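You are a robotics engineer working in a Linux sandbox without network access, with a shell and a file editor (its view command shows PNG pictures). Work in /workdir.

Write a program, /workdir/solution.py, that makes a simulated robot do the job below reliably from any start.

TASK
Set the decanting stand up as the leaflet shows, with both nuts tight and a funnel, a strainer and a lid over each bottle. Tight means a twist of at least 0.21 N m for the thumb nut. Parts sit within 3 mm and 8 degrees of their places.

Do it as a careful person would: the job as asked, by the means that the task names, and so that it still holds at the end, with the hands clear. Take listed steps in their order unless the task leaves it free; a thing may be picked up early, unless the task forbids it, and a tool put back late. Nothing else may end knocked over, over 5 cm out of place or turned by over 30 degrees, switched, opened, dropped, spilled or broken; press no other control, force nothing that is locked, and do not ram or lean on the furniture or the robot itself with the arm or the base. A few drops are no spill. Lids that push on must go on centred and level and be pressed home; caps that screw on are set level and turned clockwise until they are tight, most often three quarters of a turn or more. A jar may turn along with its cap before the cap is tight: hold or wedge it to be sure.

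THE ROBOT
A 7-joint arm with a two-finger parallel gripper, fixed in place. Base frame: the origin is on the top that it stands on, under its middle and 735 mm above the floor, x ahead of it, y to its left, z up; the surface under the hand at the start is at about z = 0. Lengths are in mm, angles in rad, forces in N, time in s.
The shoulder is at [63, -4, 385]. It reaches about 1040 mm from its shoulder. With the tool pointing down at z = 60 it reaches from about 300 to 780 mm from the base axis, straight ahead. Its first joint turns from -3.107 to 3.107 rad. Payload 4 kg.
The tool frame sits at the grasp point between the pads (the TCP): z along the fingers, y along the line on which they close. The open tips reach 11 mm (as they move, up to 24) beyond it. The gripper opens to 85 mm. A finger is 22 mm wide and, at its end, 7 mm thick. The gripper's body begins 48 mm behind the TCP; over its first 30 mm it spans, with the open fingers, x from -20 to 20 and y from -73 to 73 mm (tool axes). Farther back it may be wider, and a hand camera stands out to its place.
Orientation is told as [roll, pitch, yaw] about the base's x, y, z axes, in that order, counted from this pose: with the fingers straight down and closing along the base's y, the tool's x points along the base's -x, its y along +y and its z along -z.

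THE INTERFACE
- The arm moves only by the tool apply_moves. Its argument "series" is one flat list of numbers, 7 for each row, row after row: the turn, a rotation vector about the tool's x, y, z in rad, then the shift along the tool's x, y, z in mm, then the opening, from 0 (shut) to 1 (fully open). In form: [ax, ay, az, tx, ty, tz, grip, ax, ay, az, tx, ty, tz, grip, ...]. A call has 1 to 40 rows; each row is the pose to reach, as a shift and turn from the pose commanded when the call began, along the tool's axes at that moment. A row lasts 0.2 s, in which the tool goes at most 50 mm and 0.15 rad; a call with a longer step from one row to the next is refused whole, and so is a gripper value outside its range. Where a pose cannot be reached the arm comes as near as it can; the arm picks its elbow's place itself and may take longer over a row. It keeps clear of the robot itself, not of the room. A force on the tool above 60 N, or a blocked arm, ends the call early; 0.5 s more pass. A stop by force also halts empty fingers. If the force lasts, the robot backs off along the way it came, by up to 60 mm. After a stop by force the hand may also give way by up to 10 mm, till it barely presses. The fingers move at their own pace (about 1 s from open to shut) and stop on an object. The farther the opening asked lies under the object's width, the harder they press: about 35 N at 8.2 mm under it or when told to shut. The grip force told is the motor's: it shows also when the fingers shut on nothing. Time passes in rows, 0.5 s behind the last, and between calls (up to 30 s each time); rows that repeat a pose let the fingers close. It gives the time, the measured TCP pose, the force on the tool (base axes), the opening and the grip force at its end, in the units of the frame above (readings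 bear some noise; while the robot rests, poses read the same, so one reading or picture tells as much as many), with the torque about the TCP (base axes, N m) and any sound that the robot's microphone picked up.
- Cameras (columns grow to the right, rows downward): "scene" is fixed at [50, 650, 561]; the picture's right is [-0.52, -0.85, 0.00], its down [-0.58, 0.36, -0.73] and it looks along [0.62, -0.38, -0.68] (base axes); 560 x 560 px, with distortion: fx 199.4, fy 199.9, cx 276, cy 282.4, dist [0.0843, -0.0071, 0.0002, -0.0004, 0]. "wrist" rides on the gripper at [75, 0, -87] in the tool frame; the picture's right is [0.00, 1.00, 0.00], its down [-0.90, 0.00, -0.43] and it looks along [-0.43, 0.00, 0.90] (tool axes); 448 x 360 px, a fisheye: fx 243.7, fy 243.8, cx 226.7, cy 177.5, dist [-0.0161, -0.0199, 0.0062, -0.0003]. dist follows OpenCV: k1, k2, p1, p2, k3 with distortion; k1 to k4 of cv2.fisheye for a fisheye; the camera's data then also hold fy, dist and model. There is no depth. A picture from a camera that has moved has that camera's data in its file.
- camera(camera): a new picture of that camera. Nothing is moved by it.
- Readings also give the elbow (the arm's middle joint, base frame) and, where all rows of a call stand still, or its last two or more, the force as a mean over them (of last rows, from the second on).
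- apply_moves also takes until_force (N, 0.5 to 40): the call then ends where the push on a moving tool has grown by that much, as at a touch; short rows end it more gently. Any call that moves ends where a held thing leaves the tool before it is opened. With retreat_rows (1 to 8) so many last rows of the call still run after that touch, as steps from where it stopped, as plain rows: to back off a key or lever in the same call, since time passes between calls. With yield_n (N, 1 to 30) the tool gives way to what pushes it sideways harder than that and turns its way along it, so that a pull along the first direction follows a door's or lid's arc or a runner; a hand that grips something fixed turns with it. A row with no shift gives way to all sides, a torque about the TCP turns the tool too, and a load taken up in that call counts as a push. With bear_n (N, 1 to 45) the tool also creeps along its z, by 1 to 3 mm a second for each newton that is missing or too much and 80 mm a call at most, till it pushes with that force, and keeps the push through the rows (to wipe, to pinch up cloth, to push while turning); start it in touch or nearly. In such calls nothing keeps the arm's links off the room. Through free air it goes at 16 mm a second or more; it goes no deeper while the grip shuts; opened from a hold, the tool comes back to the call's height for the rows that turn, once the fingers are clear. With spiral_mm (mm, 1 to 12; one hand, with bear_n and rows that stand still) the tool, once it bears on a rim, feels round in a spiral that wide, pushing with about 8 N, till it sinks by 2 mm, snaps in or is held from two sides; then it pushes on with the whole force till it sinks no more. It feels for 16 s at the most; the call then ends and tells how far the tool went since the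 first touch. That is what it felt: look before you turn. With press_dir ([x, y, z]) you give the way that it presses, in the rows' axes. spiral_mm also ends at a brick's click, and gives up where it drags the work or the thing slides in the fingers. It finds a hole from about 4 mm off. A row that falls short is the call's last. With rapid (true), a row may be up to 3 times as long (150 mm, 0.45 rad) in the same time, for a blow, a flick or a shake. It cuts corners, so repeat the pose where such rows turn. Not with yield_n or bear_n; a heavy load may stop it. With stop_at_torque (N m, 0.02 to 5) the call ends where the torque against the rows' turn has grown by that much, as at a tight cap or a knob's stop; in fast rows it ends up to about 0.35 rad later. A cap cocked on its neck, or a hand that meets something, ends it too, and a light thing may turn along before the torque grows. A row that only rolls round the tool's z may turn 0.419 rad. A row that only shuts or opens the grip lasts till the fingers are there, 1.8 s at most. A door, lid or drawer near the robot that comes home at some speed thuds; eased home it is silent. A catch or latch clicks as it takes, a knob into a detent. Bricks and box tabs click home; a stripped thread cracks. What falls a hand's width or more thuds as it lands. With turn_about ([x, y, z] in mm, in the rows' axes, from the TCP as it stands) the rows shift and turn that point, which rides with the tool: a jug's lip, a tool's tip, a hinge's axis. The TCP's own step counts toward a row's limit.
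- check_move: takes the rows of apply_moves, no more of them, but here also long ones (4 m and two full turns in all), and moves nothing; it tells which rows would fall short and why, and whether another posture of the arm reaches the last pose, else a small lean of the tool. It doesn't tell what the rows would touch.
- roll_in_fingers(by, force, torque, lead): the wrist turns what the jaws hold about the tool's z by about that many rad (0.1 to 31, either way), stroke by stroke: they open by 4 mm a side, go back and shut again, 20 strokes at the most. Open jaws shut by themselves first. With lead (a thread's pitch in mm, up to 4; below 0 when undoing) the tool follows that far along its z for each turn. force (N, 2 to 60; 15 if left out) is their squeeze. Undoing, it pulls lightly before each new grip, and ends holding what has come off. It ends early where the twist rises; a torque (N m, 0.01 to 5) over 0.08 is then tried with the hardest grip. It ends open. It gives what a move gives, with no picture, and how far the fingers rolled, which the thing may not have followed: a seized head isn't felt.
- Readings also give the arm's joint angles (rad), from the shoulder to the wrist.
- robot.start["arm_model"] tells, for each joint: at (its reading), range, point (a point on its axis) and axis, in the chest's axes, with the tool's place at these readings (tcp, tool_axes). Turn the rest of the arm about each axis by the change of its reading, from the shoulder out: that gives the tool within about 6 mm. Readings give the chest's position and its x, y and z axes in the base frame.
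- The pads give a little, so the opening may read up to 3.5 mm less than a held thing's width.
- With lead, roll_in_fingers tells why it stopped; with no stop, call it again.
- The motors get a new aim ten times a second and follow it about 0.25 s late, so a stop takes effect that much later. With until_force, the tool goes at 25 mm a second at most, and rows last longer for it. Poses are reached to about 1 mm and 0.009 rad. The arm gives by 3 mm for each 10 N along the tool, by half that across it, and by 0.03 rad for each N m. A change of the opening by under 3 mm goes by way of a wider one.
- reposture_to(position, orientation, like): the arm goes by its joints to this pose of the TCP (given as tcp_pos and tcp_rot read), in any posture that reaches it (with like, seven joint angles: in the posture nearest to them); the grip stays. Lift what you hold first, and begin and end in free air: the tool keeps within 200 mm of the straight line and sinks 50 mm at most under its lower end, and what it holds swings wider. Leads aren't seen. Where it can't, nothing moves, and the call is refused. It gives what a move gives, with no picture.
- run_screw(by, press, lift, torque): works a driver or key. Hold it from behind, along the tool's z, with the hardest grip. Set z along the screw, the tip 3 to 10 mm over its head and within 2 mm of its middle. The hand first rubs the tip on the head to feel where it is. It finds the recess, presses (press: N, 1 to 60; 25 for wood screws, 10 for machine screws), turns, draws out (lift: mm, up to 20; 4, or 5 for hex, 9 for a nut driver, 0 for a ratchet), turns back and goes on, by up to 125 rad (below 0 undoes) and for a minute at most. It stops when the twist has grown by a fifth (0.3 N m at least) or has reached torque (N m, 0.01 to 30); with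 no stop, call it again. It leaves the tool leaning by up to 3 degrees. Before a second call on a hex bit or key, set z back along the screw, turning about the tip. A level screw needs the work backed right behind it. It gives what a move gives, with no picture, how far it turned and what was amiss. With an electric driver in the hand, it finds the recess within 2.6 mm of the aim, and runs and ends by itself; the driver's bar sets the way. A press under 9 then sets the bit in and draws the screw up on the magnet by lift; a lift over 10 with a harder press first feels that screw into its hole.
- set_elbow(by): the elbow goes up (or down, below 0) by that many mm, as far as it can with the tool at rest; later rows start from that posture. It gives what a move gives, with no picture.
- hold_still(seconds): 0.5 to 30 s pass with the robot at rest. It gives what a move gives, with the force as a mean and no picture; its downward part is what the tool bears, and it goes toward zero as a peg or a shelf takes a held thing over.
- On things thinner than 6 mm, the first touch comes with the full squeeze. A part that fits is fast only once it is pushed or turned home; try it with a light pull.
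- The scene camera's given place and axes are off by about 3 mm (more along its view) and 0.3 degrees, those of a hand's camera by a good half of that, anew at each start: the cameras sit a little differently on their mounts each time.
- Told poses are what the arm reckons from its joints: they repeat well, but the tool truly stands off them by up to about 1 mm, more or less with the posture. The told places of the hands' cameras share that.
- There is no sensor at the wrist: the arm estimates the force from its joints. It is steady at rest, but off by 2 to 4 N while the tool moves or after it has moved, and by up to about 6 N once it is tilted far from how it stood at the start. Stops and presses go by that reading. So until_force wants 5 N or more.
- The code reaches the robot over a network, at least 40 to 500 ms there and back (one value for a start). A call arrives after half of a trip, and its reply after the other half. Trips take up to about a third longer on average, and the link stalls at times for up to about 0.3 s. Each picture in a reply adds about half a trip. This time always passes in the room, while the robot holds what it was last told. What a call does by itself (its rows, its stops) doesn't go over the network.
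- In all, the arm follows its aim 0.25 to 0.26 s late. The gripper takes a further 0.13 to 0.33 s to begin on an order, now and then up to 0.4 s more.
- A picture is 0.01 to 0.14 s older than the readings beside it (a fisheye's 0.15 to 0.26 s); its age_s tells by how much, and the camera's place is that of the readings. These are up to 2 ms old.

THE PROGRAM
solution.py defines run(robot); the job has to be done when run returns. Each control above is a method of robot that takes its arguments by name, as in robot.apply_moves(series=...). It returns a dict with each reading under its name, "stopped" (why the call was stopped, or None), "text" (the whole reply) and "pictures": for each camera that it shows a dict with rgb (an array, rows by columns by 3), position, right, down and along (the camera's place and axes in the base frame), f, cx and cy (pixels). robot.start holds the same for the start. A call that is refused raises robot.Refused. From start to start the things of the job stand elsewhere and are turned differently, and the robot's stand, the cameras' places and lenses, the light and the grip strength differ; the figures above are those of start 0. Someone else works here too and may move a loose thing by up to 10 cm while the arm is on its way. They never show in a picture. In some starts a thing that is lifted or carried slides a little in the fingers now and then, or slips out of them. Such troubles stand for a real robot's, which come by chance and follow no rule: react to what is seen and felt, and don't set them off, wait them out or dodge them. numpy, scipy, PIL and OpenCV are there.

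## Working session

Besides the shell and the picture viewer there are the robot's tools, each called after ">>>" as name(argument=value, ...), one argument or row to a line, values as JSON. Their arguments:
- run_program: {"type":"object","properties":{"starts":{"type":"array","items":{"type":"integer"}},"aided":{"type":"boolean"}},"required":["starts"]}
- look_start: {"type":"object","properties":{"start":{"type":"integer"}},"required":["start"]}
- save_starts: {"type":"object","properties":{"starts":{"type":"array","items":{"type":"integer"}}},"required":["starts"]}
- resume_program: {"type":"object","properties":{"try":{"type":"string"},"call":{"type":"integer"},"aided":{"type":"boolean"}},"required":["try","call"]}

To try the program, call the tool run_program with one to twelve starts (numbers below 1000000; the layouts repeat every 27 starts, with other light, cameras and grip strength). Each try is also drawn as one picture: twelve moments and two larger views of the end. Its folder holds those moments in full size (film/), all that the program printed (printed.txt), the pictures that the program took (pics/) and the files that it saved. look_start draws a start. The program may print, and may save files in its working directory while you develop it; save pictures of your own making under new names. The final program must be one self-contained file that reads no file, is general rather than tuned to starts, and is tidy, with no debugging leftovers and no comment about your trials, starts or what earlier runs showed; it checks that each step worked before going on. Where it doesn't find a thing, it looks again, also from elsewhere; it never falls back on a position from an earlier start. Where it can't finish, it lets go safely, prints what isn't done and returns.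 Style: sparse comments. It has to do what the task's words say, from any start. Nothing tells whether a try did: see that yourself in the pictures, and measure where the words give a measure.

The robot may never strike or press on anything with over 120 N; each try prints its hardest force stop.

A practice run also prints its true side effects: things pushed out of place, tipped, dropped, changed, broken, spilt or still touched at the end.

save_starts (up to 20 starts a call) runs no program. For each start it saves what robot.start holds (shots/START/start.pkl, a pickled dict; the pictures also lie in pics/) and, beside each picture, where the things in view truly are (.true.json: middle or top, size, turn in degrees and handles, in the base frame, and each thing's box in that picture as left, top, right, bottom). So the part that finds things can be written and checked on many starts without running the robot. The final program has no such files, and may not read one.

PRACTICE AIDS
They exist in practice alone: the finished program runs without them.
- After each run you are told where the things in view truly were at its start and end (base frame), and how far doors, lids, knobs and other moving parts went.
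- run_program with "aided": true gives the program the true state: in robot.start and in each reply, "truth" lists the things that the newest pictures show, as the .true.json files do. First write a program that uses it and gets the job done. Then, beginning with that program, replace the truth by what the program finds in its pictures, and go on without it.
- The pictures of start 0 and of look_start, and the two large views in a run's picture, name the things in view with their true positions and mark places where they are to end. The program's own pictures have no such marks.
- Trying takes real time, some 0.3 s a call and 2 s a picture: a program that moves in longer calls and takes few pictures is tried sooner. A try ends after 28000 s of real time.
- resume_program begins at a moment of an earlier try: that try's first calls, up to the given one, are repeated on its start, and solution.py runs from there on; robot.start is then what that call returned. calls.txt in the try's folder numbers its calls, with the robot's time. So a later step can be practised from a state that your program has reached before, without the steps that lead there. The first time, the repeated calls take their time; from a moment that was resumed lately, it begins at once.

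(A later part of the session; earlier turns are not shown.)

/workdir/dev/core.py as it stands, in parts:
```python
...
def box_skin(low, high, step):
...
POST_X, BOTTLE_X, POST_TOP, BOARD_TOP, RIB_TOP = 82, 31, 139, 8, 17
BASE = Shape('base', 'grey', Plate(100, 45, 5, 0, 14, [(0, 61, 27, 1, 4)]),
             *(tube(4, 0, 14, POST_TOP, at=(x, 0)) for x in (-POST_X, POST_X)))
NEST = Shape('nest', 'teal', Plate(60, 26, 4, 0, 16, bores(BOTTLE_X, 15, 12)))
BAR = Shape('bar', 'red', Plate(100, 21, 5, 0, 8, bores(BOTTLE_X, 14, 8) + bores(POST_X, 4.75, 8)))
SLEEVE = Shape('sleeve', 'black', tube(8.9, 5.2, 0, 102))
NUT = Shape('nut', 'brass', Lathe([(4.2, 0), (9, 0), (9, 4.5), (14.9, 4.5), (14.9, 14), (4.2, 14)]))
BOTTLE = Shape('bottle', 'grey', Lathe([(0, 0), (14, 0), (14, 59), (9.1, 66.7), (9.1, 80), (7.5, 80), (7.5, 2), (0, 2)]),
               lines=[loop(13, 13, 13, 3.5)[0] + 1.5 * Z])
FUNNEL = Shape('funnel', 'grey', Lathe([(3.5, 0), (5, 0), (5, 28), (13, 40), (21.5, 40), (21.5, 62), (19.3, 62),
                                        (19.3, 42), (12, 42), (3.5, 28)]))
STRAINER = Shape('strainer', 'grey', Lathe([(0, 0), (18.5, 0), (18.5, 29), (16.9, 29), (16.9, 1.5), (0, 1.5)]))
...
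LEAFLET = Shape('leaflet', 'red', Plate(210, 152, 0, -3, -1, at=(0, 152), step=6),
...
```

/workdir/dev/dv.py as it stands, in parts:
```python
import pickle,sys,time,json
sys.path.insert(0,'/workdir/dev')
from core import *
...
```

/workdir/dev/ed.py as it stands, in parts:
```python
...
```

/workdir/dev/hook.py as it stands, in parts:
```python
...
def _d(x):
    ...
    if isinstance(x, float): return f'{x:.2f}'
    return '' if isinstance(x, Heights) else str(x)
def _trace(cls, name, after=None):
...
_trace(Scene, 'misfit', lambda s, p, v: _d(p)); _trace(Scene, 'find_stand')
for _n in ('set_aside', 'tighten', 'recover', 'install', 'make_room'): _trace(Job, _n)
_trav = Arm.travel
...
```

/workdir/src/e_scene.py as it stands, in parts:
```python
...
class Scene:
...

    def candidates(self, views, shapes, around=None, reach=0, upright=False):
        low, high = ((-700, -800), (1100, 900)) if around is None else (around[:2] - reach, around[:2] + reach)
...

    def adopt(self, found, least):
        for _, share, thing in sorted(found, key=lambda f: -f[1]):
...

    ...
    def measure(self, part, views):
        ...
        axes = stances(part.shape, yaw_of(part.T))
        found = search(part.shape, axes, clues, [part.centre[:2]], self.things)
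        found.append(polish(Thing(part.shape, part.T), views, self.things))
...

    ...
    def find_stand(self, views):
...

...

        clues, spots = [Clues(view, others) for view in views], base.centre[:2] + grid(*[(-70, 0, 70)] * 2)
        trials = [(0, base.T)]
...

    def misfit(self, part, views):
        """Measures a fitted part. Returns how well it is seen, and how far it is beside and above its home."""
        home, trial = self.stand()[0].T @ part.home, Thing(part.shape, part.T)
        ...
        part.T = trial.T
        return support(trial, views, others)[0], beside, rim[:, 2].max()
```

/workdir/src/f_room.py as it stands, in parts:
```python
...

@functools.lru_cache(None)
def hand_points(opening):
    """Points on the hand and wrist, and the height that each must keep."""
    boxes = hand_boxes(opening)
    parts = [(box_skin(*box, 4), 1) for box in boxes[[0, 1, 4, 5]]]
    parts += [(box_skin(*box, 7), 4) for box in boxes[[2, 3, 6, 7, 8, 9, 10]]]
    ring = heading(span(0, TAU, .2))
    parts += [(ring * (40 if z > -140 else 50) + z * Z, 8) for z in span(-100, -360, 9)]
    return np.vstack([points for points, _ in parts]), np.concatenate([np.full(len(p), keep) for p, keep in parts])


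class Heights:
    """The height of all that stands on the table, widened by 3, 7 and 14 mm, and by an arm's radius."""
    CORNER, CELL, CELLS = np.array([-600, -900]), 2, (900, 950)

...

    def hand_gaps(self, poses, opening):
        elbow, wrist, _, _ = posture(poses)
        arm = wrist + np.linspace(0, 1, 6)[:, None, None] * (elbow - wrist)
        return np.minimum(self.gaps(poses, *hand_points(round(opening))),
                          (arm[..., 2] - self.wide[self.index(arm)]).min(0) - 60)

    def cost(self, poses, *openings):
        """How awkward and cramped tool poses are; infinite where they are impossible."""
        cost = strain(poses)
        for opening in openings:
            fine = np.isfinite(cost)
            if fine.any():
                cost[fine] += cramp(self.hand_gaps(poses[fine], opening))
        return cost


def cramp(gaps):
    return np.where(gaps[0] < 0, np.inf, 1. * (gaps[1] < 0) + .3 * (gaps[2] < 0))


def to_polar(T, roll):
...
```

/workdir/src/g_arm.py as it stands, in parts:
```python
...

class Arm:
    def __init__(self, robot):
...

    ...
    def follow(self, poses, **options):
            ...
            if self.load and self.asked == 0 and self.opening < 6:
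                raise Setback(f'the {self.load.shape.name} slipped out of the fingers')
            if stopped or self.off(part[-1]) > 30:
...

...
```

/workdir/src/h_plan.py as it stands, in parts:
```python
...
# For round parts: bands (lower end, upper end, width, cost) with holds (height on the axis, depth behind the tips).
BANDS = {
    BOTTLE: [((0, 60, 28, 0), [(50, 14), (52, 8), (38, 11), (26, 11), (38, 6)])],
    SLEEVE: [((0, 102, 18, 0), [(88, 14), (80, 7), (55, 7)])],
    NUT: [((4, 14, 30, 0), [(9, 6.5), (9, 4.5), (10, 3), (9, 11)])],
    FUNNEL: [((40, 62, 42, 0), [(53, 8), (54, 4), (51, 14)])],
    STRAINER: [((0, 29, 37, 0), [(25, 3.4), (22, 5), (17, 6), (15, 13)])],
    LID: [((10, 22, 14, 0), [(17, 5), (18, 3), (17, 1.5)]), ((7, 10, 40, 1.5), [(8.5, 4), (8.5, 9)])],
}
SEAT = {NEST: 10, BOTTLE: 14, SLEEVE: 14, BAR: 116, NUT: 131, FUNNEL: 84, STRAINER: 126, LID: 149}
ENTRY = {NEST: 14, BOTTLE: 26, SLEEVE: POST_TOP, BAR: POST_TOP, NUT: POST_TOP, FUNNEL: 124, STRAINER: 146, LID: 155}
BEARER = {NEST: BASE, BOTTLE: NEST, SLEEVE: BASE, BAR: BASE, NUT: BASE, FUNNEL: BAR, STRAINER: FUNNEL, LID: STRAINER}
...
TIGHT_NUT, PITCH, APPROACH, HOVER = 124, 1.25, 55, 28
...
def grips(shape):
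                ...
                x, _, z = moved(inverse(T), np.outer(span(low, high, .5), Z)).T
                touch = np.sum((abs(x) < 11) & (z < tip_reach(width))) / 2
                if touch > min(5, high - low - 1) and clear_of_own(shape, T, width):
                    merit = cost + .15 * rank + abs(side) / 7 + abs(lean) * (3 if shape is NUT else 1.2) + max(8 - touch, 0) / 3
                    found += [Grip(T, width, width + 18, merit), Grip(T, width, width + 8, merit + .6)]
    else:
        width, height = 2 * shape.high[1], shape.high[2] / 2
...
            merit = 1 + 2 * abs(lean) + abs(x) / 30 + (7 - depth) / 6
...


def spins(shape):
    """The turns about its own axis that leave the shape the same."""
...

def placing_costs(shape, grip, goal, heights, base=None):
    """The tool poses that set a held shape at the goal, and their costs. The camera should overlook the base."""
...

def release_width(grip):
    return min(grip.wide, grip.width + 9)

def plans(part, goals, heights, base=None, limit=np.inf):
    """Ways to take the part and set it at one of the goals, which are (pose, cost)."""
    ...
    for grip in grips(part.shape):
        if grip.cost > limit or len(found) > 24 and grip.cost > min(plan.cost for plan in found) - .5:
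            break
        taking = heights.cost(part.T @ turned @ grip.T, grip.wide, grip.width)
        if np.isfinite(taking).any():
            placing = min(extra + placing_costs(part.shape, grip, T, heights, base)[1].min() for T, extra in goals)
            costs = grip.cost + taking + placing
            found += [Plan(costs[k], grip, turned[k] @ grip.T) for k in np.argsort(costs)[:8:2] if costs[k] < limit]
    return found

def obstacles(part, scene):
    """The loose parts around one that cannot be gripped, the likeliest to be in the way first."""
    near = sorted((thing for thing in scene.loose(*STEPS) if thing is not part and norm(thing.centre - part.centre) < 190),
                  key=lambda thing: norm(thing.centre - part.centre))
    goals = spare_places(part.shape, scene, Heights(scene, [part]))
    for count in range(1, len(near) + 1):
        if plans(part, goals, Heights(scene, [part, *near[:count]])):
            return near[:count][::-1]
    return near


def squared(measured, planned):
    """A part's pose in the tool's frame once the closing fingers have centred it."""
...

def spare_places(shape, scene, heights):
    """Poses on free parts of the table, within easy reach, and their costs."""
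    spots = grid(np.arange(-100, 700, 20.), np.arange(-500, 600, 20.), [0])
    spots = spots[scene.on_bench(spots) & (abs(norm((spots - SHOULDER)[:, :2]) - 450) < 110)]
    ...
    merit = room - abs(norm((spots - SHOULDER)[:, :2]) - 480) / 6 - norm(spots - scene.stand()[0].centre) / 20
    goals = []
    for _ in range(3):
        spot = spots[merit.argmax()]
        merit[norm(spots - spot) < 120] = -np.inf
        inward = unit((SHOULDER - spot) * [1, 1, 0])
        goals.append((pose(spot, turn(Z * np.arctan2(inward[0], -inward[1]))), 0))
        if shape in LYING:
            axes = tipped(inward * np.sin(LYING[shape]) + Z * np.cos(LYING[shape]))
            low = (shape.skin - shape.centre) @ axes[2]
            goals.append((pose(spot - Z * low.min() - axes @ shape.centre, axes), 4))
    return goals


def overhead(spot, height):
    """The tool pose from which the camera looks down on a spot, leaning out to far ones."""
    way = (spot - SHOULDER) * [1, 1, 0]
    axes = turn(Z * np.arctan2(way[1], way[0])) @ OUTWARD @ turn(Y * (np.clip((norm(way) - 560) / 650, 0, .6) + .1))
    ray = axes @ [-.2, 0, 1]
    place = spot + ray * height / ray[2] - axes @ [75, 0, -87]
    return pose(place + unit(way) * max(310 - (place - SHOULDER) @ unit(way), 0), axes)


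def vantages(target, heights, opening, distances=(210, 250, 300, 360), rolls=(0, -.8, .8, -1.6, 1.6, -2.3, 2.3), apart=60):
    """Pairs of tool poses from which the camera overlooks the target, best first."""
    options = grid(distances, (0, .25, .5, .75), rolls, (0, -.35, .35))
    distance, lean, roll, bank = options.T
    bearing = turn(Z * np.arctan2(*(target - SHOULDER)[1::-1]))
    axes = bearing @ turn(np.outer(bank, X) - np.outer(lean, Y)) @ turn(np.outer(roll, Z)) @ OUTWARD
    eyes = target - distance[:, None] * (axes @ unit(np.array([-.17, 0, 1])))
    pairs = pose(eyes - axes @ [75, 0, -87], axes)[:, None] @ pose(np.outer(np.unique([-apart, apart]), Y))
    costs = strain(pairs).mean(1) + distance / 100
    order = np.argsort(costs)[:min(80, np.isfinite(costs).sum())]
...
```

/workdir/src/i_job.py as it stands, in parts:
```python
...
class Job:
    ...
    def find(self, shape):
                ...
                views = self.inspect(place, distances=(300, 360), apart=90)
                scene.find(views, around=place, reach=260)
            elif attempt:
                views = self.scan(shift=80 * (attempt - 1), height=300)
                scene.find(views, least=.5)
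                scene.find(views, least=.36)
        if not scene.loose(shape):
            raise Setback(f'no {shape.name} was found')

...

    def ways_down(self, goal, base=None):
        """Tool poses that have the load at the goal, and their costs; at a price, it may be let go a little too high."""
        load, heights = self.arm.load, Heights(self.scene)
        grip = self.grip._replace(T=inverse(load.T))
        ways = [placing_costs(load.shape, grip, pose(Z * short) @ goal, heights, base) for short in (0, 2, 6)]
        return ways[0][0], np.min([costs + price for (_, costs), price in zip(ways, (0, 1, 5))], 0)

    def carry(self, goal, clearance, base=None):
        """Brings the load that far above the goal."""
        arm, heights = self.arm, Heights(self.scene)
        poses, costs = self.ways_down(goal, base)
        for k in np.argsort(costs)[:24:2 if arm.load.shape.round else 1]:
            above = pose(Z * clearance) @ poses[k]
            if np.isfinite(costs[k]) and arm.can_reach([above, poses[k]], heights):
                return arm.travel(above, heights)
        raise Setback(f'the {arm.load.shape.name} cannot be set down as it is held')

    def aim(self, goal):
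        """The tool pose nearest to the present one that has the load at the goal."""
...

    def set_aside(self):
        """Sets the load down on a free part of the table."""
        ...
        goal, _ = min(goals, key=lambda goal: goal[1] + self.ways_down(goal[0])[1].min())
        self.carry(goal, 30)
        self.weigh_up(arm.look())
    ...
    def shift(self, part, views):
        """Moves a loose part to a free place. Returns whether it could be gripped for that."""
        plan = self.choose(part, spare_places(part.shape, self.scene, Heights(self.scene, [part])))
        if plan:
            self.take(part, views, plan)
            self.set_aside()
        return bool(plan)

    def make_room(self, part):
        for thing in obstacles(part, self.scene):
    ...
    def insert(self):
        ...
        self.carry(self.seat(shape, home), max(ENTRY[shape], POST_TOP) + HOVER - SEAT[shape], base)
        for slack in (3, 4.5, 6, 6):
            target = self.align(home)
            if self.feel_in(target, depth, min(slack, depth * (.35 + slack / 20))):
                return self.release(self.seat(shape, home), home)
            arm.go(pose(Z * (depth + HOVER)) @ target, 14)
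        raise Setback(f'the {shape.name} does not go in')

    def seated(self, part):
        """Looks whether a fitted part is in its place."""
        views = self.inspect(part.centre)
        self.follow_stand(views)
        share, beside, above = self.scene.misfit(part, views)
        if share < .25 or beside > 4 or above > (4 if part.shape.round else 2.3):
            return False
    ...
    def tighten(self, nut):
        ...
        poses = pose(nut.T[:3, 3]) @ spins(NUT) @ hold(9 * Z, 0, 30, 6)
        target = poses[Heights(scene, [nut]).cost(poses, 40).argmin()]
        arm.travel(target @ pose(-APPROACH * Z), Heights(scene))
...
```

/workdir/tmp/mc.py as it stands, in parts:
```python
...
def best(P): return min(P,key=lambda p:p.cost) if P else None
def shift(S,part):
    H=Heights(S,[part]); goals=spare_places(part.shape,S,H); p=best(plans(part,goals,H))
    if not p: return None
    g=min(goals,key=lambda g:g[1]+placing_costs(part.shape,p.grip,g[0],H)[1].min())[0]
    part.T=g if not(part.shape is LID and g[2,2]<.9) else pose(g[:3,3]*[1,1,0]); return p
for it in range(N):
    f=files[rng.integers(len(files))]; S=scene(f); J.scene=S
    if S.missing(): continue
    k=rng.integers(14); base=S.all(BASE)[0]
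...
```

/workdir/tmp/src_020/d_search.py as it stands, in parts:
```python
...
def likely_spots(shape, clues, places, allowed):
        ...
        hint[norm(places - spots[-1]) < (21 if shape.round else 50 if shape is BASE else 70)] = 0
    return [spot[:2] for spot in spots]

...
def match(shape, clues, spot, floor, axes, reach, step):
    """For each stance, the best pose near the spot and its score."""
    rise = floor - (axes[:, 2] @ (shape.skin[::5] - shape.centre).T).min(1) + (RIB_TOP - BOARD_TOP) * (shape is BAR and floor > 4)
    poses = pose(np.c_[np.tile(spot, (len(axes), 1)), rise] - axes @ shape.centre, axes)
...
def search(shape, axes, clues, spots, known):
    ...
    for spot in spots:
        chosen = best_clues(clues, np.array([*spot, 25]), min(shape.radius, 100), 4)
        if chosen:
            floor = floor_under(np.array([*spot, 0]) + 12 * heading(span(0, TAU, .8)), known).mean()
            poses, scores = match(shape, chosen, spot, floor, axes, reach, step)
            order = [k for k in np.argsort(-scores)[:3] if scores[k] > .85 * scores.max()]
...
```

```bash
cd /workdir; export OPENBLAS_NUM_THREADS=1; python3 - <<'E'
import sys; sys.path.insert(0,'dev')
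from ed import *
between('src/f_room.py','@functools.lru_cache(None)\ndef hand_points','class Heights','''@functools.lru_cache(None)
def hand_points(opening, coarse):
    """Points on the hand and wrist, and the height that each must keep."""
    boxes = hand_boxes(opening)
    parts = [(box_skin(*box, 4 * coarse), 1) for box in boxes[[0, 1, 4, 5]]]
    parts += [(box_skin(*box, 7 * coarse), 4) for box in boxes[[2, 3, 6, 7, 8, 9, 10]]]
    ring = heading(span(0, TAU, .2 * coarse))
    parts += [(ring * (40 if z > -140 else 50) + z * Z, 8) for z in span(-100, -360, 9 * coarse)]
    points = np.vstack([np.c_[points, np.full(len(points), keep)] for points, keep in parts])
    points = np.unique(points.round(2), axis=0).astype(np.float32)
    return points[:, :3], points[:, 3]


''')
between('src/f_room.py','    def hand_gaps(self','def cramp(','''    def hand_gaps(self, poses, opening):
        elbow, wrist, _, _ = posture(poses)
        arm = wrist + np.linspace(0, 1, 6)[:, None, None] * (elbow - wrist)
        return np.minimum(self.gaps(poses, *hand_points(round(opening), 1)),
                          (arm[..., 2] - self.wide[self.index(arm)]).min(0) - 60)

    def cost(self, poses, openings, extra=0, within=0):
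        """How awkward and cramped tool poses are; infinite where they are impossible or not near the best."""
        least, cost = strain(poses) + extra, np.full(len(poses), np.inf)
        order = np.argsort(least)[:np.isfinite(least).sum()]
        order = order[self.gaps(poses[order], *hand_points(round(min(openings)), 7))[0] >= 0]
        for k in range(0, len(order), 8):
            some = order[k:k + 8]
            if least[some[0]] > cost.min() + within:
                break
            cost[some] = least[some] + sum(cramp(self.hand_gaps(poses[some], opening)) for opening in openings)
        return cost


''')
between('src/h_plan.py','BANDS = {','SEAT = ','''BANDS = {
    BOTTLE: [((0, 60, 28, 0), [(50, 14), (52, 8), (38, 11), (26, 11), (38, 6), (15, 6)])],
    SLEEVE: [((0, 102, 18, 0), [(88, 14), (80, 7), (55, 7), (80, 3), (60, 3), (30, 4)])],
    NUT: [((4, 14, 30, 0), [(9, 6.5), (9, 4.5), (10, 3), (9, 11), (6.5, 3)])],
    FUNNEL: [((40, 62, 42, 0), [(53, 8), (54, 4), (51, 14), (45, 5)]), ((0, 28, 10, 3), [(16, 10), (14, 4)])],
    STRAINER: [((0, 29, 37, 0), [(25, 3.4), (22, 5), (17, 6), (15, 13), (9, 5)])],
    LID: [((10, 22, 14, 0), [(17, 5), (18, 3), (17, 1.5)]), ((7, 10, 40, 1.5), [(8.5, 4), (8.5, 9)])],
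}
''')
sub('src/h_plan.py','''LYING = {BOTTLE: np.pi / 2, SLEEVE: np.pi / 2, STRAINER: np.pi / 2, NUT: np.pi / 2, FUNNEL: 1.2, LID: .9}''',
'''HALFWAY = {BOTTLE: (90,), SLEEVE: (90,), STRAINER: (90, 110), NUT: (90, 110), FUNNEL: (65, 110), LID: (50,)}''')
sub('src/h_plan.py','''                touch = np.sum((abs(x) < 11) & (z < tip_reach(width))) / 2
                if touch > min(5, high - low - 1) and clear_of_own(shape, T, width):
                    merit = cost + .15 * rank + abs(side) / 7 + abs(lean) * (3 if shape is NUT else 1.2) + max(8 - touch, 0) / 3
''','''                inset = np.minimum(11 - abs(x), tip_reach(width) - z)
                touch = np.sum(inset > 0) / 2
                if touch > min(5, high - low - 1) and inset.max() > 2.5 and clear_of_own(shape, T, width):
                    merit = cost + .15 * rank + abs(side) / 7 + abs(lean) * (3 if shape is NUT else 1.2)
                    merit += max(8 - touch, 0) / 3 + max(5 - inset.max(), 0) / 2
''')
between('src/h_plan.py','def placing_costs(','def release_width(','''def placing_costs(shape, grip, goals, heights, base=None, within=0):
    """The tool poses that set a held shape at the goals, (pose, cost), and their costs. The camera should overlook the base."""
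    turned = spins(shape) @ grip.T
    poses = np.concatenate([T @ turned for T, _ in goals])
    extra = np.repeat([cost for _, cost in goals], len(turned)) + strain(pose(Z * 90) @ poses) / 3
    if base:
        extra += norm((moved(poses, 60 * X) - base.centre)[:, :2]) / 200 + 30 * np.maximum(poses[:, 2, 2] + .55, 0)
    return poses, heights.cost(poses, (grip.width, release_width(grip)), extra, within)


''')
sub('src/h_plan.py','''taking = heights.cost(part.T @ turned @ grip.T, grip.wide, grip.width)
        if np.isfinite(taking).any():
            placing = min(extra + placing_costs(part.shape, grip, T, heights, base)[1].min() for T, extra in goals)
            costs = grip.cost + taking + placing
''','''taking = heights.cost(part.T @ turned @ grip.T, (grip.wide, grip.width), within=.3)
        if grip.cost + taking.min() < min([limit] + [plan.cost + 3 for plan in found]):
            costs = grip.cost + taking + placing_costs(part.shape, grip, goals, heights, base)[1].min()
''')
sub('src/h_plan.py','''            return near[:count][::-1]
    return near
''','''            return near[:count][::-1]
    return []
''')
sub('src/h_plan.py','def spins(shape):','@functools.lru_cache(None)\ndef spins(shape):')
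between('src/h_plan.py','''        if shape in LYING:''','''    return goals''','''        for tilt, swing in itertools.product(np.radians(HALFWAY.get(shape, ())), (0, 1.57, -1.57, 3.14)):
            axes = tipped(turn(Z * swing) @ inward * np.sin(tilt) + Z * np.cos(tilt))
            low = (shape.skin - shape.centre) @ axes[2]
            goals.append((pose(spot - Z * low.min() - axes @ shape.centre, axes), halfway + tilt + abs(swing) / 2))
''')
sub('src/h_plan.py','''def spare_places(shape, scene, heights):
    """Poses on free parts of the table, within easy reach, and their costs."""''','''def spare_places(shape, scene, heights, halfway=2.5):
    """Poses on free parts of the table and their costs: upright or, at a price, halfway to it."""''')
between('src/i_job.py','    def ways_down(self','    def aim(self','''    def ways_down(self, goal, base=None):
        """Tool poses that have the load at the goal, and their costs; at a price, it may be let go a little too high."""
        load, goals = self.arm.load, [(pose(Z * short) @ goal, price) for short, price in ((0, 0), (2, 1), (6, 5))]
        poses, costs = placing_costs(load.shape, self.grip._replace(T=inverse(load.T)), goals, Heights(self.scene), base, 2)
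        return poses[:len(poses) // 3], costs.reshape(3, -1).min(0)

    def carry(self, goal, clearance, base=None):
        """Brings the load that far above the goal."""
        arm, heights = self.arm, Heights(self.scene)
        poses, costs = self.ways_down(goal, base)
        for k in np.argsort(costs)[:24:2 if arm.load.shape.round else 1]:
            above = pose(Z * clearance) @ poses[k]
            if np.isfinite(costs[k]) and arm.can_reach([above, poses[k]], heights):
                return arm.travel(above, heights)
        raise Setback(f'the {arm.load.shape.name} cannot be set down as it is held')

''')
sub('src/i_job.py','.cost(poses, 40)','.cost(poses, [40])')
E
python3 dev/build.py hook; python3 - <<'E'
s=open('/workdir/tmp/mc.py').read()
s=s.replace("def shift(S,part):","def shift(S,part,r=0):").replace("spare_places(part.shape,S,H)","spare_places(part.shape,S,H,2.5+3*r)").replace("shift(S,part)","shift(S,part,r)").replace("placing_costs(part.shape,p.grip,g[0],H)","placing_costs(part.shape,p.grip,[(g[0],0)],H)")
s=s.replace("    part.T=g if not(part.shape is LID and g[2,2]<.9) else pose(g[:3,3]*[1,1,0]); return p","""    part.T=g
    if g[2,2]<.9:
        t=np.radians({LID:0,FUNNEL:61}.get(part.shape,90)); R=tipped(unit(g[:3,2]*[1,1,0])*np.sin(t)+Z*np.cos(t)); T=pose(part.centre-R@part.shape.centre,R); T[2,3]-=moved(T,part.shape.skin)[:,2].min(); part.T=T
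    return p""")
open('/workdir/tmp/mc.py','w').write(s)
E
cat > tmp/mc.sh <<'E'
cd /workdir; export OPENBLAS_NUM_THREADS=1; rm -f tmp/mc_*.pkl; (timeout ${1:-300} python3 tmp/mc.py 1 150 > tmp/mc1.txt 2>&1 &  timeout ${1:-300} python3 tmp/mc.py 2 150 > tmp/mc2.txt 2>&1; wait); cat tmp/mc1.txt tmp/mc2.txt | awk '{k=$4" "$5; n[k]++; if($1=="BAD")b[k]++} END{for(k in n) print k,n[k],b[k]+0}' | sort | tr '\n' ';'; echo; grep BAD tmp/mc[12].txt | cut -c5-150; tail -2 tmp/mc1.txt
E
sh tmp/mc.sh 400
```

```text
1668 lines
bar 0 14 4;bottle 0 4 0;bottle 90 18 0;funnel 180 8 0;funnel 62 13 0;lid 0 7 0;lid 143 10 4;nest 0 11 0;nut 0 3 0;nut 180 6 1;nut 90 4 0;sleeve 90 21 1;strainer 0 8 0;strainer 180 6 1;strainer 90 8 0;
mc1.txt:BAD 17 art8 bar 0 [182. 212.  12.] NOGRIP
mc1.txt:BAD 35 rt10 lid 143 [376. -92.  13.] NOGRIP
mc1.txt:BAD 39 art6 sleeve 90 [-10. 331.  17.] NOGRIP
mc1.txt:BAD 63 rt19 bar 0 [161. 217.  12.] NOGRIP
mc2.txt:BAD 8 rt13 lid 143 [299. 196.  13.] NOGRIP
mc2.txt:BAD 9 rt12 lid 143 [493. 218.  13.] NOGRIP
mc2.txt:BAD 30 art8 lid 143 [268. 395.  13.] NOGRIP
mc2.txt:BAD 37 rt15 strainer 180 [532.  77.  15.] shift9.3T90 shift9.2T90 shift12.2T90 shift15.2T90 shift18.2T90 LOOP
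mc2.txt:BAD 46 art8 nut 180 [ 55. 339.  15.] shift15.0T90 shift11.7T90 shift14.7T90 shift17.7T90 shift20.7T90 LOOP
mc2.txt:BAD 54 rt19 bar 0 [159. 217.  12.] NOGRIP
mc2.txt:BAD 61 rt24 bar 0 [218. 106.   4.] NOGRIP
ok  74 art8 nest 0 [322. 142.   8.] fit4.2
ok  75 rt15 bar 0 [222. 259.  12.] fit3.3
```

```bash
cd /workdir; export OPENBLAS_NUM_THREADS=1; cat > tmp/mcd.py <<'E'
import sys,glob; sys.path.insert(0,'/workdir/dev')
from dv import *
ims=[]
for tag in sys.argv[1:]:
    d=pickle.load(open(f'/workdir/tmp/mc_{tag}.pkl','rb')); S=Scene(); S.bench=d['bench']; S.things=[Thing(getattr(core,n),T,False,h) for n,T,h in d['things']]; part=S.things[d['k']]; sh=part.shape
    H=Heights(S,[part]); goals=spare_places(sh,S,H); rows=[]
    for g in grips(sh):
        tk=H.cost(part.T@spins(sh)@g.T,(g.wide,g.width)).min()
        if np.isfinite(tk): rows.append((g.cost,tk,placing_costs(sh,g,goals,H)[1].min(),np.degrees(np.arccos(-g.T[2,2])),g.width))
    R=np.array(rows); print(tag,sh.name,part.centre,'takeable',len(R), 'leans',np.unique(R[:,3].round()) if len(R) else '', 'placeable',np.isfinite(R[:,2]).sum() if len(R) else 0,'spots',[g[0][:2,3] for g in goals if g[1]==0])
    im=np.clip(Heights(S).levels[0]**.5*18,0,255).astype('u1'); im=cv2.cvtColor(im,8); im[H.index(moved(part.T,sh.skin))]=(0,0,255); x,y=H.index(part.centre); ims.append(cv2.resize(im[x-100:x+100,y-100:y+100][::-1,::-1],None,fx=1.5,fy=1.5))
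sheet(ims,4)
E
python3 tmp/mcd.py 1_17 1_63 2_61 1_39 1_35 2_9 2_37 2_46
```

```text
1_17 bar [182.21 212.33  12.  ] takeable 0 leans  placeable 0 spots [array([500.,  40.]), array([380., 120.]), array([-100.,  500.])]
1_63 bar [160.84 217.14  12.  ] takeable 0 leans  placeable 0 spots [array([520., 100.]), array([400., 160.]), array([-40., 520.])]
2_61 bar [218.46 106.46   4.  ] takeable 0 leans  placeable 0 spots [array([540.,  40.]), array([400.,  40.]), array([-60., 540.])]
1_39 sleeve [ -9.85 331.04  16.86] takeable 0 leans  placeable 0 spots [array([440.,  20.]), array([-100.,  460.]), array([560., -20.])]
1_35 lid [375.96 -91.51  12.99] takeable 6 leans [169. 180.] placeable 0 spots [array([ 440., -280.]), array([280., 400.]), array([ 320., -280.])]
2_9 lid [492.71 218.05  12.99] takeable 72 leans [135. 146. 158. 169. 180.] placeable 0 spots [array([520., 120.]), array([  0., 480.]), array([400., 140.])]
2_37 strainer [532.33  77.44  14.5 ] takeable 114 leans [112. 124. 135. 146. 158. 169. 180.] placeable 86 spots [array([560., 160.]), array([  0., 480.]), array([300., 360.])]
2_46 nut [ 55.08 339.41  15.  ] takeable 54 leans [112. 124. 135. 146. 158. 169. 180.] placeable 20 spots [array([500., 120.]), array([-40., 460.]), array([420.,  20.])]
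```

View /workdir/tmp/a.png

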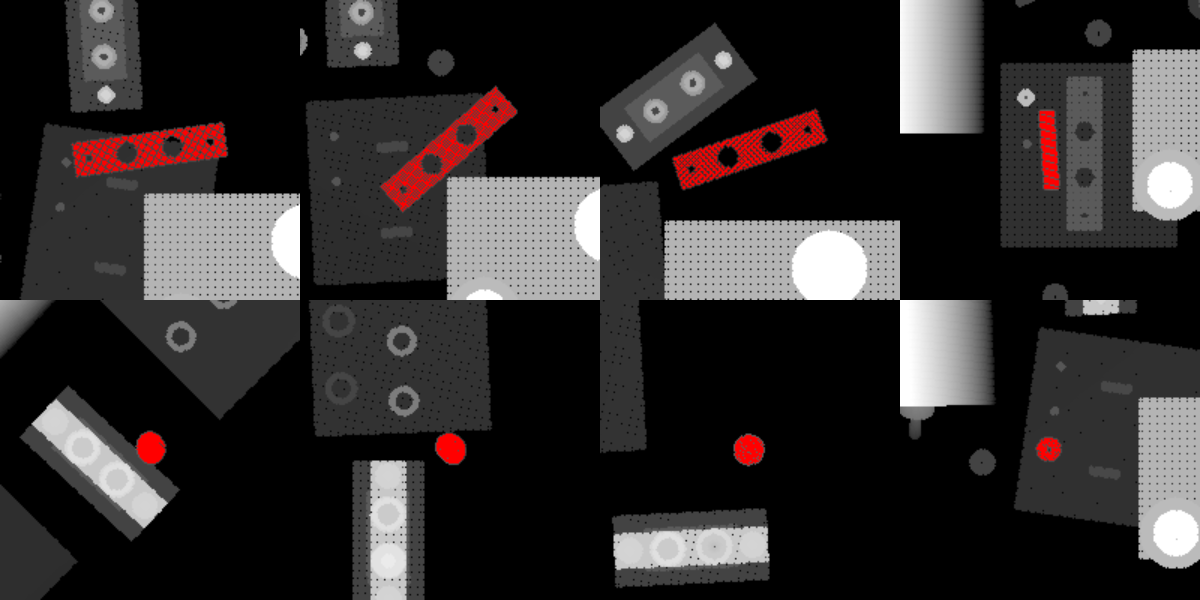

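```bash
cd /workdir; export OPENBLAS_NUM_THREADS=1; cat > tmp/mcd2.py <<'E'
import sys,glob; sys.path.insert(0,'/workdir/dev')
from dv import *
for tag in sys.argv[1:]:
    d=pickle.load(open(f'/workdir/tmp/mc_{tag}.pkl','rb')); S=Scene(); S.bench=d['bench']; S.things=[Thing(getattr(core,n),T,False,h) for n,T,h in d['things']]; part=S.things[d['k']]; sh=part.shape
    H=Heights(S,[part]); goals=spare_places(sh,S,H); up=[g for g in goals if g[1]==0]
    for T,c in goals[:9]:
        if abs(T[2,2])>.1: continue
        part.T=T; rows=[]
        for g in grips(sh):
            tk=H.cost(part.T@spins(sh)@g.T,(g.wide,g.width)).min()
            if np.isfinite(tk): rows.append((g.cost,tk,placing_costs(sh,g,up,H)[1].min(),np.degrees(np.arccos(-g.T[2,2])),g.width))
        R=np.array(rows); ok=np.isfinite(R[:,2]); print(tag,sh.name,part.centre,part.axis,'leans',np.unique(R[:,3].round())[:4],'placeable',ok.sum(), np.unique(R[ok,3].round()), R[:,:3].sum(1).min())
E
python3 tmp/mcd2.py 2_37 2_46
```

```text
2_37 strainer [560.   160.    18.51] [-0.95 -0.3   0.  ] leans [56. 68. 79. 90.] placeable 0 [] inf
2_37 strainer [560.   160.    18.46] [ 0.3  -0.95  0.  ] leans [23. 34. 45. 56.] placeable 78 [23. 34. 45. 56. 68.] 2.079526727892345
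2_37 strainer [560.   160.    18.51] [-0.31  0.95  0.  ] leans [34. 45. 56. 68.] placeable 68 [34. 45. 56. 68.] 2.0679086324816662
2_37 strainer [560.   160.    18.46] [0.95 0.3  0.  ] leans [56. 68. 79. 90.] placeable 24 [56. 68.] 3.8484153774654315
2_46 nut [500.   120.    14.87] [-0.96 -0.26  0.  ] leans [45. 56. 68. 79.] placeable 0 [] inf
2_46 nut [500.  120.   14.9] [ 0.26 -0.96  0.  ] leans [23. 34. 45. 56.] placeable 2 [34.] 5.088574107076601
2_46 nut [500.  120.   14.9] [-0.26  0.96  0.  ] leans [45. 56. 68. 79.] placeable 0 [] inf
2_46 nut [500.   120.    14.87] [0.97 0.26 0.  ] leans [45. 56. 68. 79.] placeable 0 [] inf
```

```bash
cd /workdir; export OPENBLAS_NUM_THREADS=1; python3 - <<'E'
import sys; sys.path.insert(0,'dev')
from ed import *
sub('src/h_plan.py','''HALFWAY = {BOTTLE: (90,), SLEEVE: (90,), STRAINER: (90, 110), NUT: (90, 110), FUNNEL: (65, 110), LID: (50,)}''',
'''# The tilt at which a part lies halfway to upright, and others from which it sinks to that when it is let go.
HALFWAY = {BOTTLE: (90,), SLEEVE: (90,), STRAINER: (90, 110), NUT: (90, 110), FUNNEL: (61, 90, 110), LID: (0, 35, 50)}''')
sub('src/h_plan.py','''        for lean, x, depth in itertools.product(np.radians(np.arange(-50, 51, 10)), (0, -20, 20, -45, 45), (7, 5, 2.5, 0)):''',
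'''        shifts = [x for x in (0, -20, 20, -45, 45, -80, 80) if abs(x) < shape.high[0]]
        for lean, x, depth in itertools.product(np.radians(np.arange(-50, 51, 10)), shifts, (7, 5, 2.5, 0)):''')
between('src/h_plan.py','def obstacles(','def squared(','''def obstacles(part, scene):
    """The loose parts that leave no room to grip one, the likeliest first."""
    near = sorted((thing for thing in scene.loose(*STEPS) if thing is not part and norm(thing.centre - part.centre) < 190),
                  key=lambda thing: norm(thing.centre - part.centre))
    for count in range(1, len(near) + 1):
        heights, turned = Heights(scene, [part, *near[:count]]), part.T @ spins(part.shape)
        if any(np.isfinite(heights.cost(turned @ grip.T, (grip.wide, grip.width)).min()) for grip in grips(part.shape)):
            return near[:count][::-1]
    return []


''')
between('src/h_plan.py','def spare_places(','''    spots = grid(''','''def free_spots(shape, scene, heights):
    """Three roomy spots on the table, within easy reach."""
''')
between('src/h_plan.py','''    goals = []
    for _ in range(3):''','def overhead(','''    for _ in range(3):
        spot = spots[merit.argmax()]
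        merit[norm(spots - spot) < 120] = -np.inf
        yield spot


def resting(shape, spot, tilt, swing):
    """The pose of a shape on the table, tilted toward a direction that is counted from outward."""
    axes = turn(Z * (np.arctan2(*(spot - SHOULDER)[1::-1]) + swing)) @ turn(Y * tilt)
    return pose(spot - Z * ((shape.skin - shape.centre) @ axes[2]).min() - axes @ shape.centre, axes)


def spare_places(part, tilt, scene):
    """Lists of goals on free parts of the table, best first: upright, halfway to that, and at the part's own tilt."""
    shape, heights = part.shape, Heights(scene, [part])
    spots = list(free_spots(shape, scene, heights))
    ways = list(itertools.product(spots, np.arange(1, 5) * TAU / 4))
    upright = [(resting(shape, spot, 0, swing), 2 * abs(np.cos(swing))) for spot, swing in ways[::4 if shape.round else 1]]
    yield upright
    if shape.round:
        goals, tilts = [], np.radians(HALFWAY[shape])
        for spot, swing in ways:
            sequels = plans(Thing(shape, resting(shape, spot, tilts[0], swing)), upright, heights, enough=0)
            goals += [(resting(shape, spot, angle, swing), min(plan.cost for plan in sequels) + angle)
                      for angle in tilts if sequels and angle < tilt + .5]
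        yield from [goals] * bool(goals)
        yield [(resting(shape, spot, tilt, swing), abs(np.cos(swing))) for spot, swing in ways]


''')
sub('src/h_plan.py','def plans(part, goals, heights, base=None, limit=np.inf):','def plans(part, goals, heights, base=None, limit=np.inf, enough=24):')
sub('src/h_plan.py','len(found) > 24 and','len(found) > enough and')
between('src/i_job.py','    def set_aside(self):','''        self.carry(goal, 30)''','''    def set_aside(self, stages):
        """Sets the load down at the best goal of the first list that has a fit one."""
        arm = self.arm
        self.weigh_up(arm.look())
        for goals in stages:
            costs = [cost + self.ways_down(T)[1].min() for T, cost in goals]
            goal, _ = goals[np.argmin(costs)]
            if np.isfinite(min(costs)):
                break
''')
between('src/i_job.py','''        plan = self.choose(part, spare_places(''','    def make_room','''        for goals in spare_places(part, part.tilt, self.scene):
            plan = self.choose(part, goals)
            if plan:
                self.take(part, views, plan)
                self.set_aside([goals])
                return True
        return False

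''')
sub('src/i_job.py','''                self.set_aside()
''','''                self.set_aside(spare_places(arm.load, Thing(arm.load.shape, arm.tool @ arm.load.T).tilt, scene))
''')
s=open('/workdir/tmp/mc.py').read()
a=s.index('def shift('); b=s.index('    part.T=g\n')
s=s[:a]+'''def shift(S,part,r=0):
    H=Heights(S,[part])
    for stage,goals in enumerate(spare_places(part,part.tilt,S)):
        p=best(plans(part,goals,H))
        if p: break
    else: return None
    g=min(goals,key=lambda g:g[1]+placing_costs(part.shape,p.grip,[(g[0],0)],H)[1].min())[0]
    if stage==2: part.T=g; return p
'''+s[b:]
open('/workdir/tmp/mc.py','w').write(s)
E
sed -i 's/_trace(Job, _n)$/_trace(Job, _n)/' dev/hook.py; python3 - <<'E'
import sys; sys.path.insert(0,'/workdir/dev')
from ed import *
sub('dev/hook.py',"return '' if isinstance(x, Heights) else str(x)","return '' if isinstance(x, Heights) or 'generator' in str(x) else str(x)")
E
python3 dev/build.py hook; sh tmp/mc.sh 500
```

```text
1691 lines
bar 0 12 1;bottle 0 3 0;bottle 90 15 0;funnel 180 7 0;funnel 62 10 0;lid 0 6 0;lid 143 10 0;nest 0 8 0;nut 0 3 0;nut 180 5 0;nut 90 4 0;sleeve 90 18 1;strainer 0 8 0;strainer 180 6 0;strainer 90 5 0;
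mc1.txt:BAD 39 art6 sleeve 90 [-10. 331.  17.] NOGRIP
mc2.txt:BAD 61 rt24 bar 0 [218. 106.   4.] NOGRIP
ok  53 art8 bar 0 [354. 156.   4.] fit3.1
ok  54 art2 bottle 90 [482. 408.  22.] fit4.2
```

```bash
cd /workdir; export OPENBLAS_NUM_THREADS=1; python3 - <<'E'
import sys; sys.path.insert(0,'dev')
from ed import *
sub('src/d_search.py','    return [spot[:2] for spot in spots]','    return spots')
sub('src/d_search.py','''        chosen = best_clues(clues, np.array([*spot, 25]), min(shape.radius, 100), 4)
        if chosen:
            floor = floor_under(np.array([*spot, 0]) + 12 * heading(span(0, TAU, .8)), known).mean()
            poses, scores = match(shape, chosen, spot, floor, axes, reach, step)''','''        chosen = best_clues(clues, spot + 25 * Z, min(shape.radius, 100), 4)
        if chosen:
            floor = max(spot[2], floor_under(spot + 12 * heading(span(0, TAU, .8)), known).mean())
            poses, scores = match(shape, chosen, spot[:2], floor, axes, reach, step)''')
sub('src/d_search.py','(shape is BAR and floor > 4)','(shape is BAR and 4 < floor < 9)')
between('src/e_scene.py','    def candidates(','    def adopt(','''    def candidates(self, views, shapes, around=None, reach=0, upright=False, perched=False):
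        """Fits of the shapes on the table and the boards or, if perched, on top of other things."""
        low, high = ((-700, -800), (1100, 900)) if around is None else (around[:2] - reach, around[:2] + reach)
        axes = [np.arange(a, b, 5.) for a, b in zip(low, high)]
        places = grid(*axes, [0]).reshape(*map(len, axes), 3)
        allowed = self.on_bench(places)
        if perched and shapes:
            heights = Heights(self)
            places[..., 2] = heights.levels[1][heights.index(places)]
            allowed &= places[..., 2] > BOARD_TOP + 3
        if not (shapes and allowed.any()):
            return []
        box = np.ix_(*(np.arange(used.min(), used.max() + 1) for used in np.nonzero(allowed)))
        clues, found = [Clues(view, self.things) for view in views], []
        for shape in shapes:
            if perched:
                alike = [thing for thing in self.things if thing.shape.round and thing.shape.colour == shape.colour]
                clues = [Clues(view, alike + self.all(LEAFLET)) for view in views]
            spots = likely_spots(shape, clues, places[box], allowed[box])
            axes = stances(shape, yaw_of(self.bench))[:1 if upright else None]
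            found += search(shape, axes, clues, spots, self.things)
        return found

''')
sub('src/e_scene.py','[part.centre[:2]], self.things)','[part.centre * [1, 1, 0]], self.things)')
sub('src/e_scene.py','''base.centre[:2] + grid(*[(-70, 0, 70)] * 2)''','''base.T[:3, 3] + grid((-70, 0, 70), (-70, 0, 70), [0])''')
sub('src/g_arm.py','''class Arm:''','''class Slip(Setback):
    """The load has left the fingers."""


class Arm:''')
sub('src/g_arm.py',"raise Setback(f'the {self.load.shape.name} slipped","raise Slip(f'the {self.load.shape.name} slipped")
sub('src/i_job.py','''                scene.find(views, around=place, reach=260)
''','''                scene.find(views, around=place, reach=260)
                scene.find(views, [shape], around=place, reach=260, perched=True)
''')
sub('src/i_job.py','''                scene.find(views, least=.5)
                scene.find(views, least=.36)
''','''                scene.find(views, least=.5)
                scene.find(views, [shape], least=.5, perched=True)
                scene.find(views, least=.36)
''')
between('src/i_job.py','''        for slack in (3, 4.5, 6, 6):''','''    def seated(''','''        try:
            for slack in (3, 4.5, 6, 6):
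                target = self.align(home)
                if self.feel_in(target, depth, min(slack, depth * (.35 + slack / 20))):
                    break
                arm.go(pose(Z * (depth + HOVER)) @ target, 14)
            else:
                raise Setback(f'the {shape.name} does not go in')
        except Slip as slip:
            print(f'Over its place, {slip}.')
        self.release(self.seat(shape, home), home)

''')
E
python3 dev/build.py hook; cat > tmp/f5.py <<'E'
import sys,re,glob; sys.path.insert(0,'/workdir/dev')
from dv import *
J=Job.__new__(Job); res=collections.defaultdict(list)
for run in ('020_start5','020_start8','020_start10','020_start17','020_start26','020_start14'):
    for l in open(f'/workdir/runs/{run}/log.txt'):
        m=re.search(r'misfit (\w+)@\S.*?\[v(\d+) v(\d+)\]',l)
        if not m: continue
        (v1,S),(v2,_)=shot(run,int(m[2]),2),shot(run,int(m[3])); v2.mount=v1.mount; J.scene=S
        if len(S.stand())>14 or held(S): continue
        for sh in dict.fromkeys(J.remaining()[:2]):
            if not S.all(BEARER[sh]) or all(t.home is None and t.shape is not BASE for t in S.all(BEARER[sh])): continue
            for home in J.homes(sh):
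                if BEARER[sh] not in (BASE,NEST,BAR) and abs(J.bearer(sh,home).home[0,3]-home[0,3])>1: continue
                t=Thing(sh,J.seat(sh,home),home=home); S.things.append(t); r=S.misfit(t,[v1,v2]); S.things.remove(t)
                res[sh.name].append((*r,colour_share(t,[v1,v2])))
for k,r in res.items():
    r=np.array(r); print(k,len(r),r[np.argsort(-r[:,0])[:3]].round(2).tolist())
E
python3 tmp/f5.py
```

```text
1709 lines
bottle 18 [[0.34, 1.02, 2.94, 0.14], [0.33, 1.32, 1.86, 0.26], [0.32, 0.96, 1.4, 0.23]]
sleeve 30 [[0.35, 10.24, -3.6, 0.13], [0.31, 4.79, 1.74, 0.2], [0.28, 4.49, 0.83, 0.22]]
bar 12 [[0.35, 2.89, -0.42, 0.02], [0.33, 3.45, 1.0, 0.04], [0.31, 2.24, 2.4, 0.03]]
nut 36 [[0.36, 2.31, 2.61, 0.03], [0.35, 0.32, -0.05, 0.0], [0.31, 4.16, -2.01, 0.0]]
funnel 54 [[0.39, 0.86, -4.44, 0.18], [0.34, 0.99, -2.71, 0.18], [0.33, 1.48, -3.27, 0.27]]
strainer 24 [[0.6, 1.58, -7.14, 0.81], [0.59, 1.01, -7.01, 0.86], [0.55, 0.29, 0.84, 0.99]]
lid 24 [[0.63, 1.64, -7.03, 0.0], [0.62, 1.5, -5.93, 0.0], [0.61, 0.11, -6.22, 0.0]]
```

```bash
cd /workdir; export OPENBLAS_NUM_THREADS=1; python3 - <<'E'
import sys; sys.path.insert(0,'dev')
from ed import *
sub('src/e_scene.py','''Returns how well it is seen, and how far it is beside and above its home."""''','''Returns how well it is seen, and how far it is off its home, aside and in height."""''')
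sub('src/e_scene.py','''        return support(trial, views, others)[0], beside, rim[:, 2].max()''','''        return support(trial, views, others)[0] * min(1, colour_share(trial, views) / .3), beside, abs(rim[:, 2]).max()''')
sub('src/i_job.py','''        share, beside, above = self.scene.misfit(part, views)
        if share < .25 or beside > 4 or above > (4''','''        share, beside, height = self.scene.misfit(part, views)
        if share < .42 or beside > 4 or height > (4''')
E
python3 dev/build.py hook; cat > tmp/f6.py <<'E'
import sys,re,glob; sys.path.insert(0,'/workdir/dev')
from dv import *
J=Job.__new__(Job); res=collections.defaultdict(list)
for run in sys.argv[1:]:
    for l in open(f'/workdir/runs/{run}/log.txt'):
        m=re.search(r'misfit (\w+)@\[([^]]*)\].*?\[v(\d+) v(\d+)\]',l)
        if not m: continue
        (v1,S),(v2,_)=shot(run,int(m[3]),1),shot(run,int(m[4]),0); v2.mount=v1.mount; J.scene=S; c=np.array(m[2].split(),float)
        t=min([t for t in S.stand() if t.shape.name==m[1]],key=lambda t:norm(t.centre-c)); S.track_stand([v1,v2])
        res[m[1]].append((*S.misfit(t,[v1,v2]),colour_share(t,[v1,v2])))
for k,r in res.items():
    r=np.array(r); print(k,len(r),r.min(0).round(2),r.max(0).round(2),np.sort(r[:,2])[-4:])
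E
python3 tmp/f6.py 020_start5 020_start8 020_start10 020_start17 020_start26 020_start14;  python3 tmp/f5.py
```

```text
1709 lines
nest 6 [0.82 0.3  0.54 0.73] [0.87 0.63 1.67 0.81] [0.65 0.95 1.24 1.67]
bottle 12 [0.59 0.5  1.07 0.92] [0.72 1.58 1.83 0.96] [1.59 1.7  1.78 1.83]
sleeve 12 [0.78 0.06 0.04 0.84] [0.9  0.97 0.89 0.93] [0.58 0.69 0.71 0.89]
bar 6 [0.76 0.15 0.38 0.85] [0.82 0.4  1.05 0.9 ] [0.59 0.92 1.04 1.05]
nut 24 [0.59 0.14 0.55 0.35] [0.74 1.23 2.16 0.68] [1.86 1.89 2.03 2.16]
funnel 12 [0.64 0.29 0.07 0.84] [0.76 1.36 0.67 0.87] [0.39 0.5  0.59 0.67]
strainer 12 [0.62 0.21 0.96 0.93] [0.76 2.62 2.6  0.99] [1.87 2.01 2.12 2.6 ]
lid 21 [0.7  0.44 0.64 0.57] [0.82 2.36 2.13 0.84] [2.03 2.08 2.09 2.13]
bottle 18 [[0.31, 1.5, 3.42, 0.31], [0.3, 2.59, 4.07, 0.34], [0.29, 1.32, 1.86, 0.26]]
sleeve 30 [[0.25, 6.24, 3.23, 0.27], [0.25, 1.28, 3.12, 0.27], [0.22, 5.63, 1.03, 0.39]]
bar 12 [[0.08, 3.0, 8.77, 0.08], [0.05, 3.45, 7.1, 0.04], [0.03, 2.24, 7.92, 0.03]]
nut 36 [[0.03, 2.31, 2.61, 0.03], [0.0, 3.76, 1.87, 0.0], [0.0, 3.56, 1.86, 0.0]]
funnel 54 [[0.3, 1.48, 6.61, 0.27], [0.3, 2.16, 2.54, 0.31], [0.28, 0.7, 4.95, 0.29]]
strainer 24 [[0.6, 1.58, 8.65, 0.81], [0.59, 1.01, 8.4, 0.86], [0.55, 0.29, 3.78, 0.99]]
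lid 24 [[0.0, 0.5, 7.1, 0.0], [0.0, 1.95, 6.91, 0.0], [0.0, 0.61, 7.03, 0.0]]
```

```bash
cd /workdir; export OPENBLAS_NUM_THREADS=1; cat dev/build.py; grep -n "share < .42" src/i_job.py; grep -n "class Slip" src/g_arm.py; ps aux | grep -E "python|mem.txt" | grep -v grep | cut -c1-150
```

```text
import glob,sys
src=''.join(open(f).read() for f in sorted(glob.glob('/workdir/src/*.py'))).rstrip('\n')+'\n'
open('/workdir/dev/core.py','w').write(src)
if len(sys.argv)>1:
    extra=''.join('\n\n'+open(f'/workdir/dev/{a}.py').read() for a in sys.argv[1:] if a!='final')
    open('/workdir/solution.py','w').write(src+extra)
print(len(src.splitlines()),'lines')
324:        if share < .42 or beside > 4 or height > (4 if part.shape.round else 2.3):
8:class Slip(Setback):
agent     4832  0.0  0.1   5260  4260 ?        S    00:08   0:00 sh -c while true; do free -m | awk "/Mem/{print \$7}" >> tmp/mem.txt; sleep 10; done
```

```bash
cd /workdir; python3 - <<'E'
import sys; sys.path.insert(0,'dev')
from ed import *
sub('src/e_scene.py','colour_share(trial, views) / .3)','colour_share(trial, views) / .2)')
sub('src/i_job.py','height > (4 if','height > (3.5 if')
E
python3 dev/build.py hook; : > tmp/mem.txt
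```

```text
1709 lines
```

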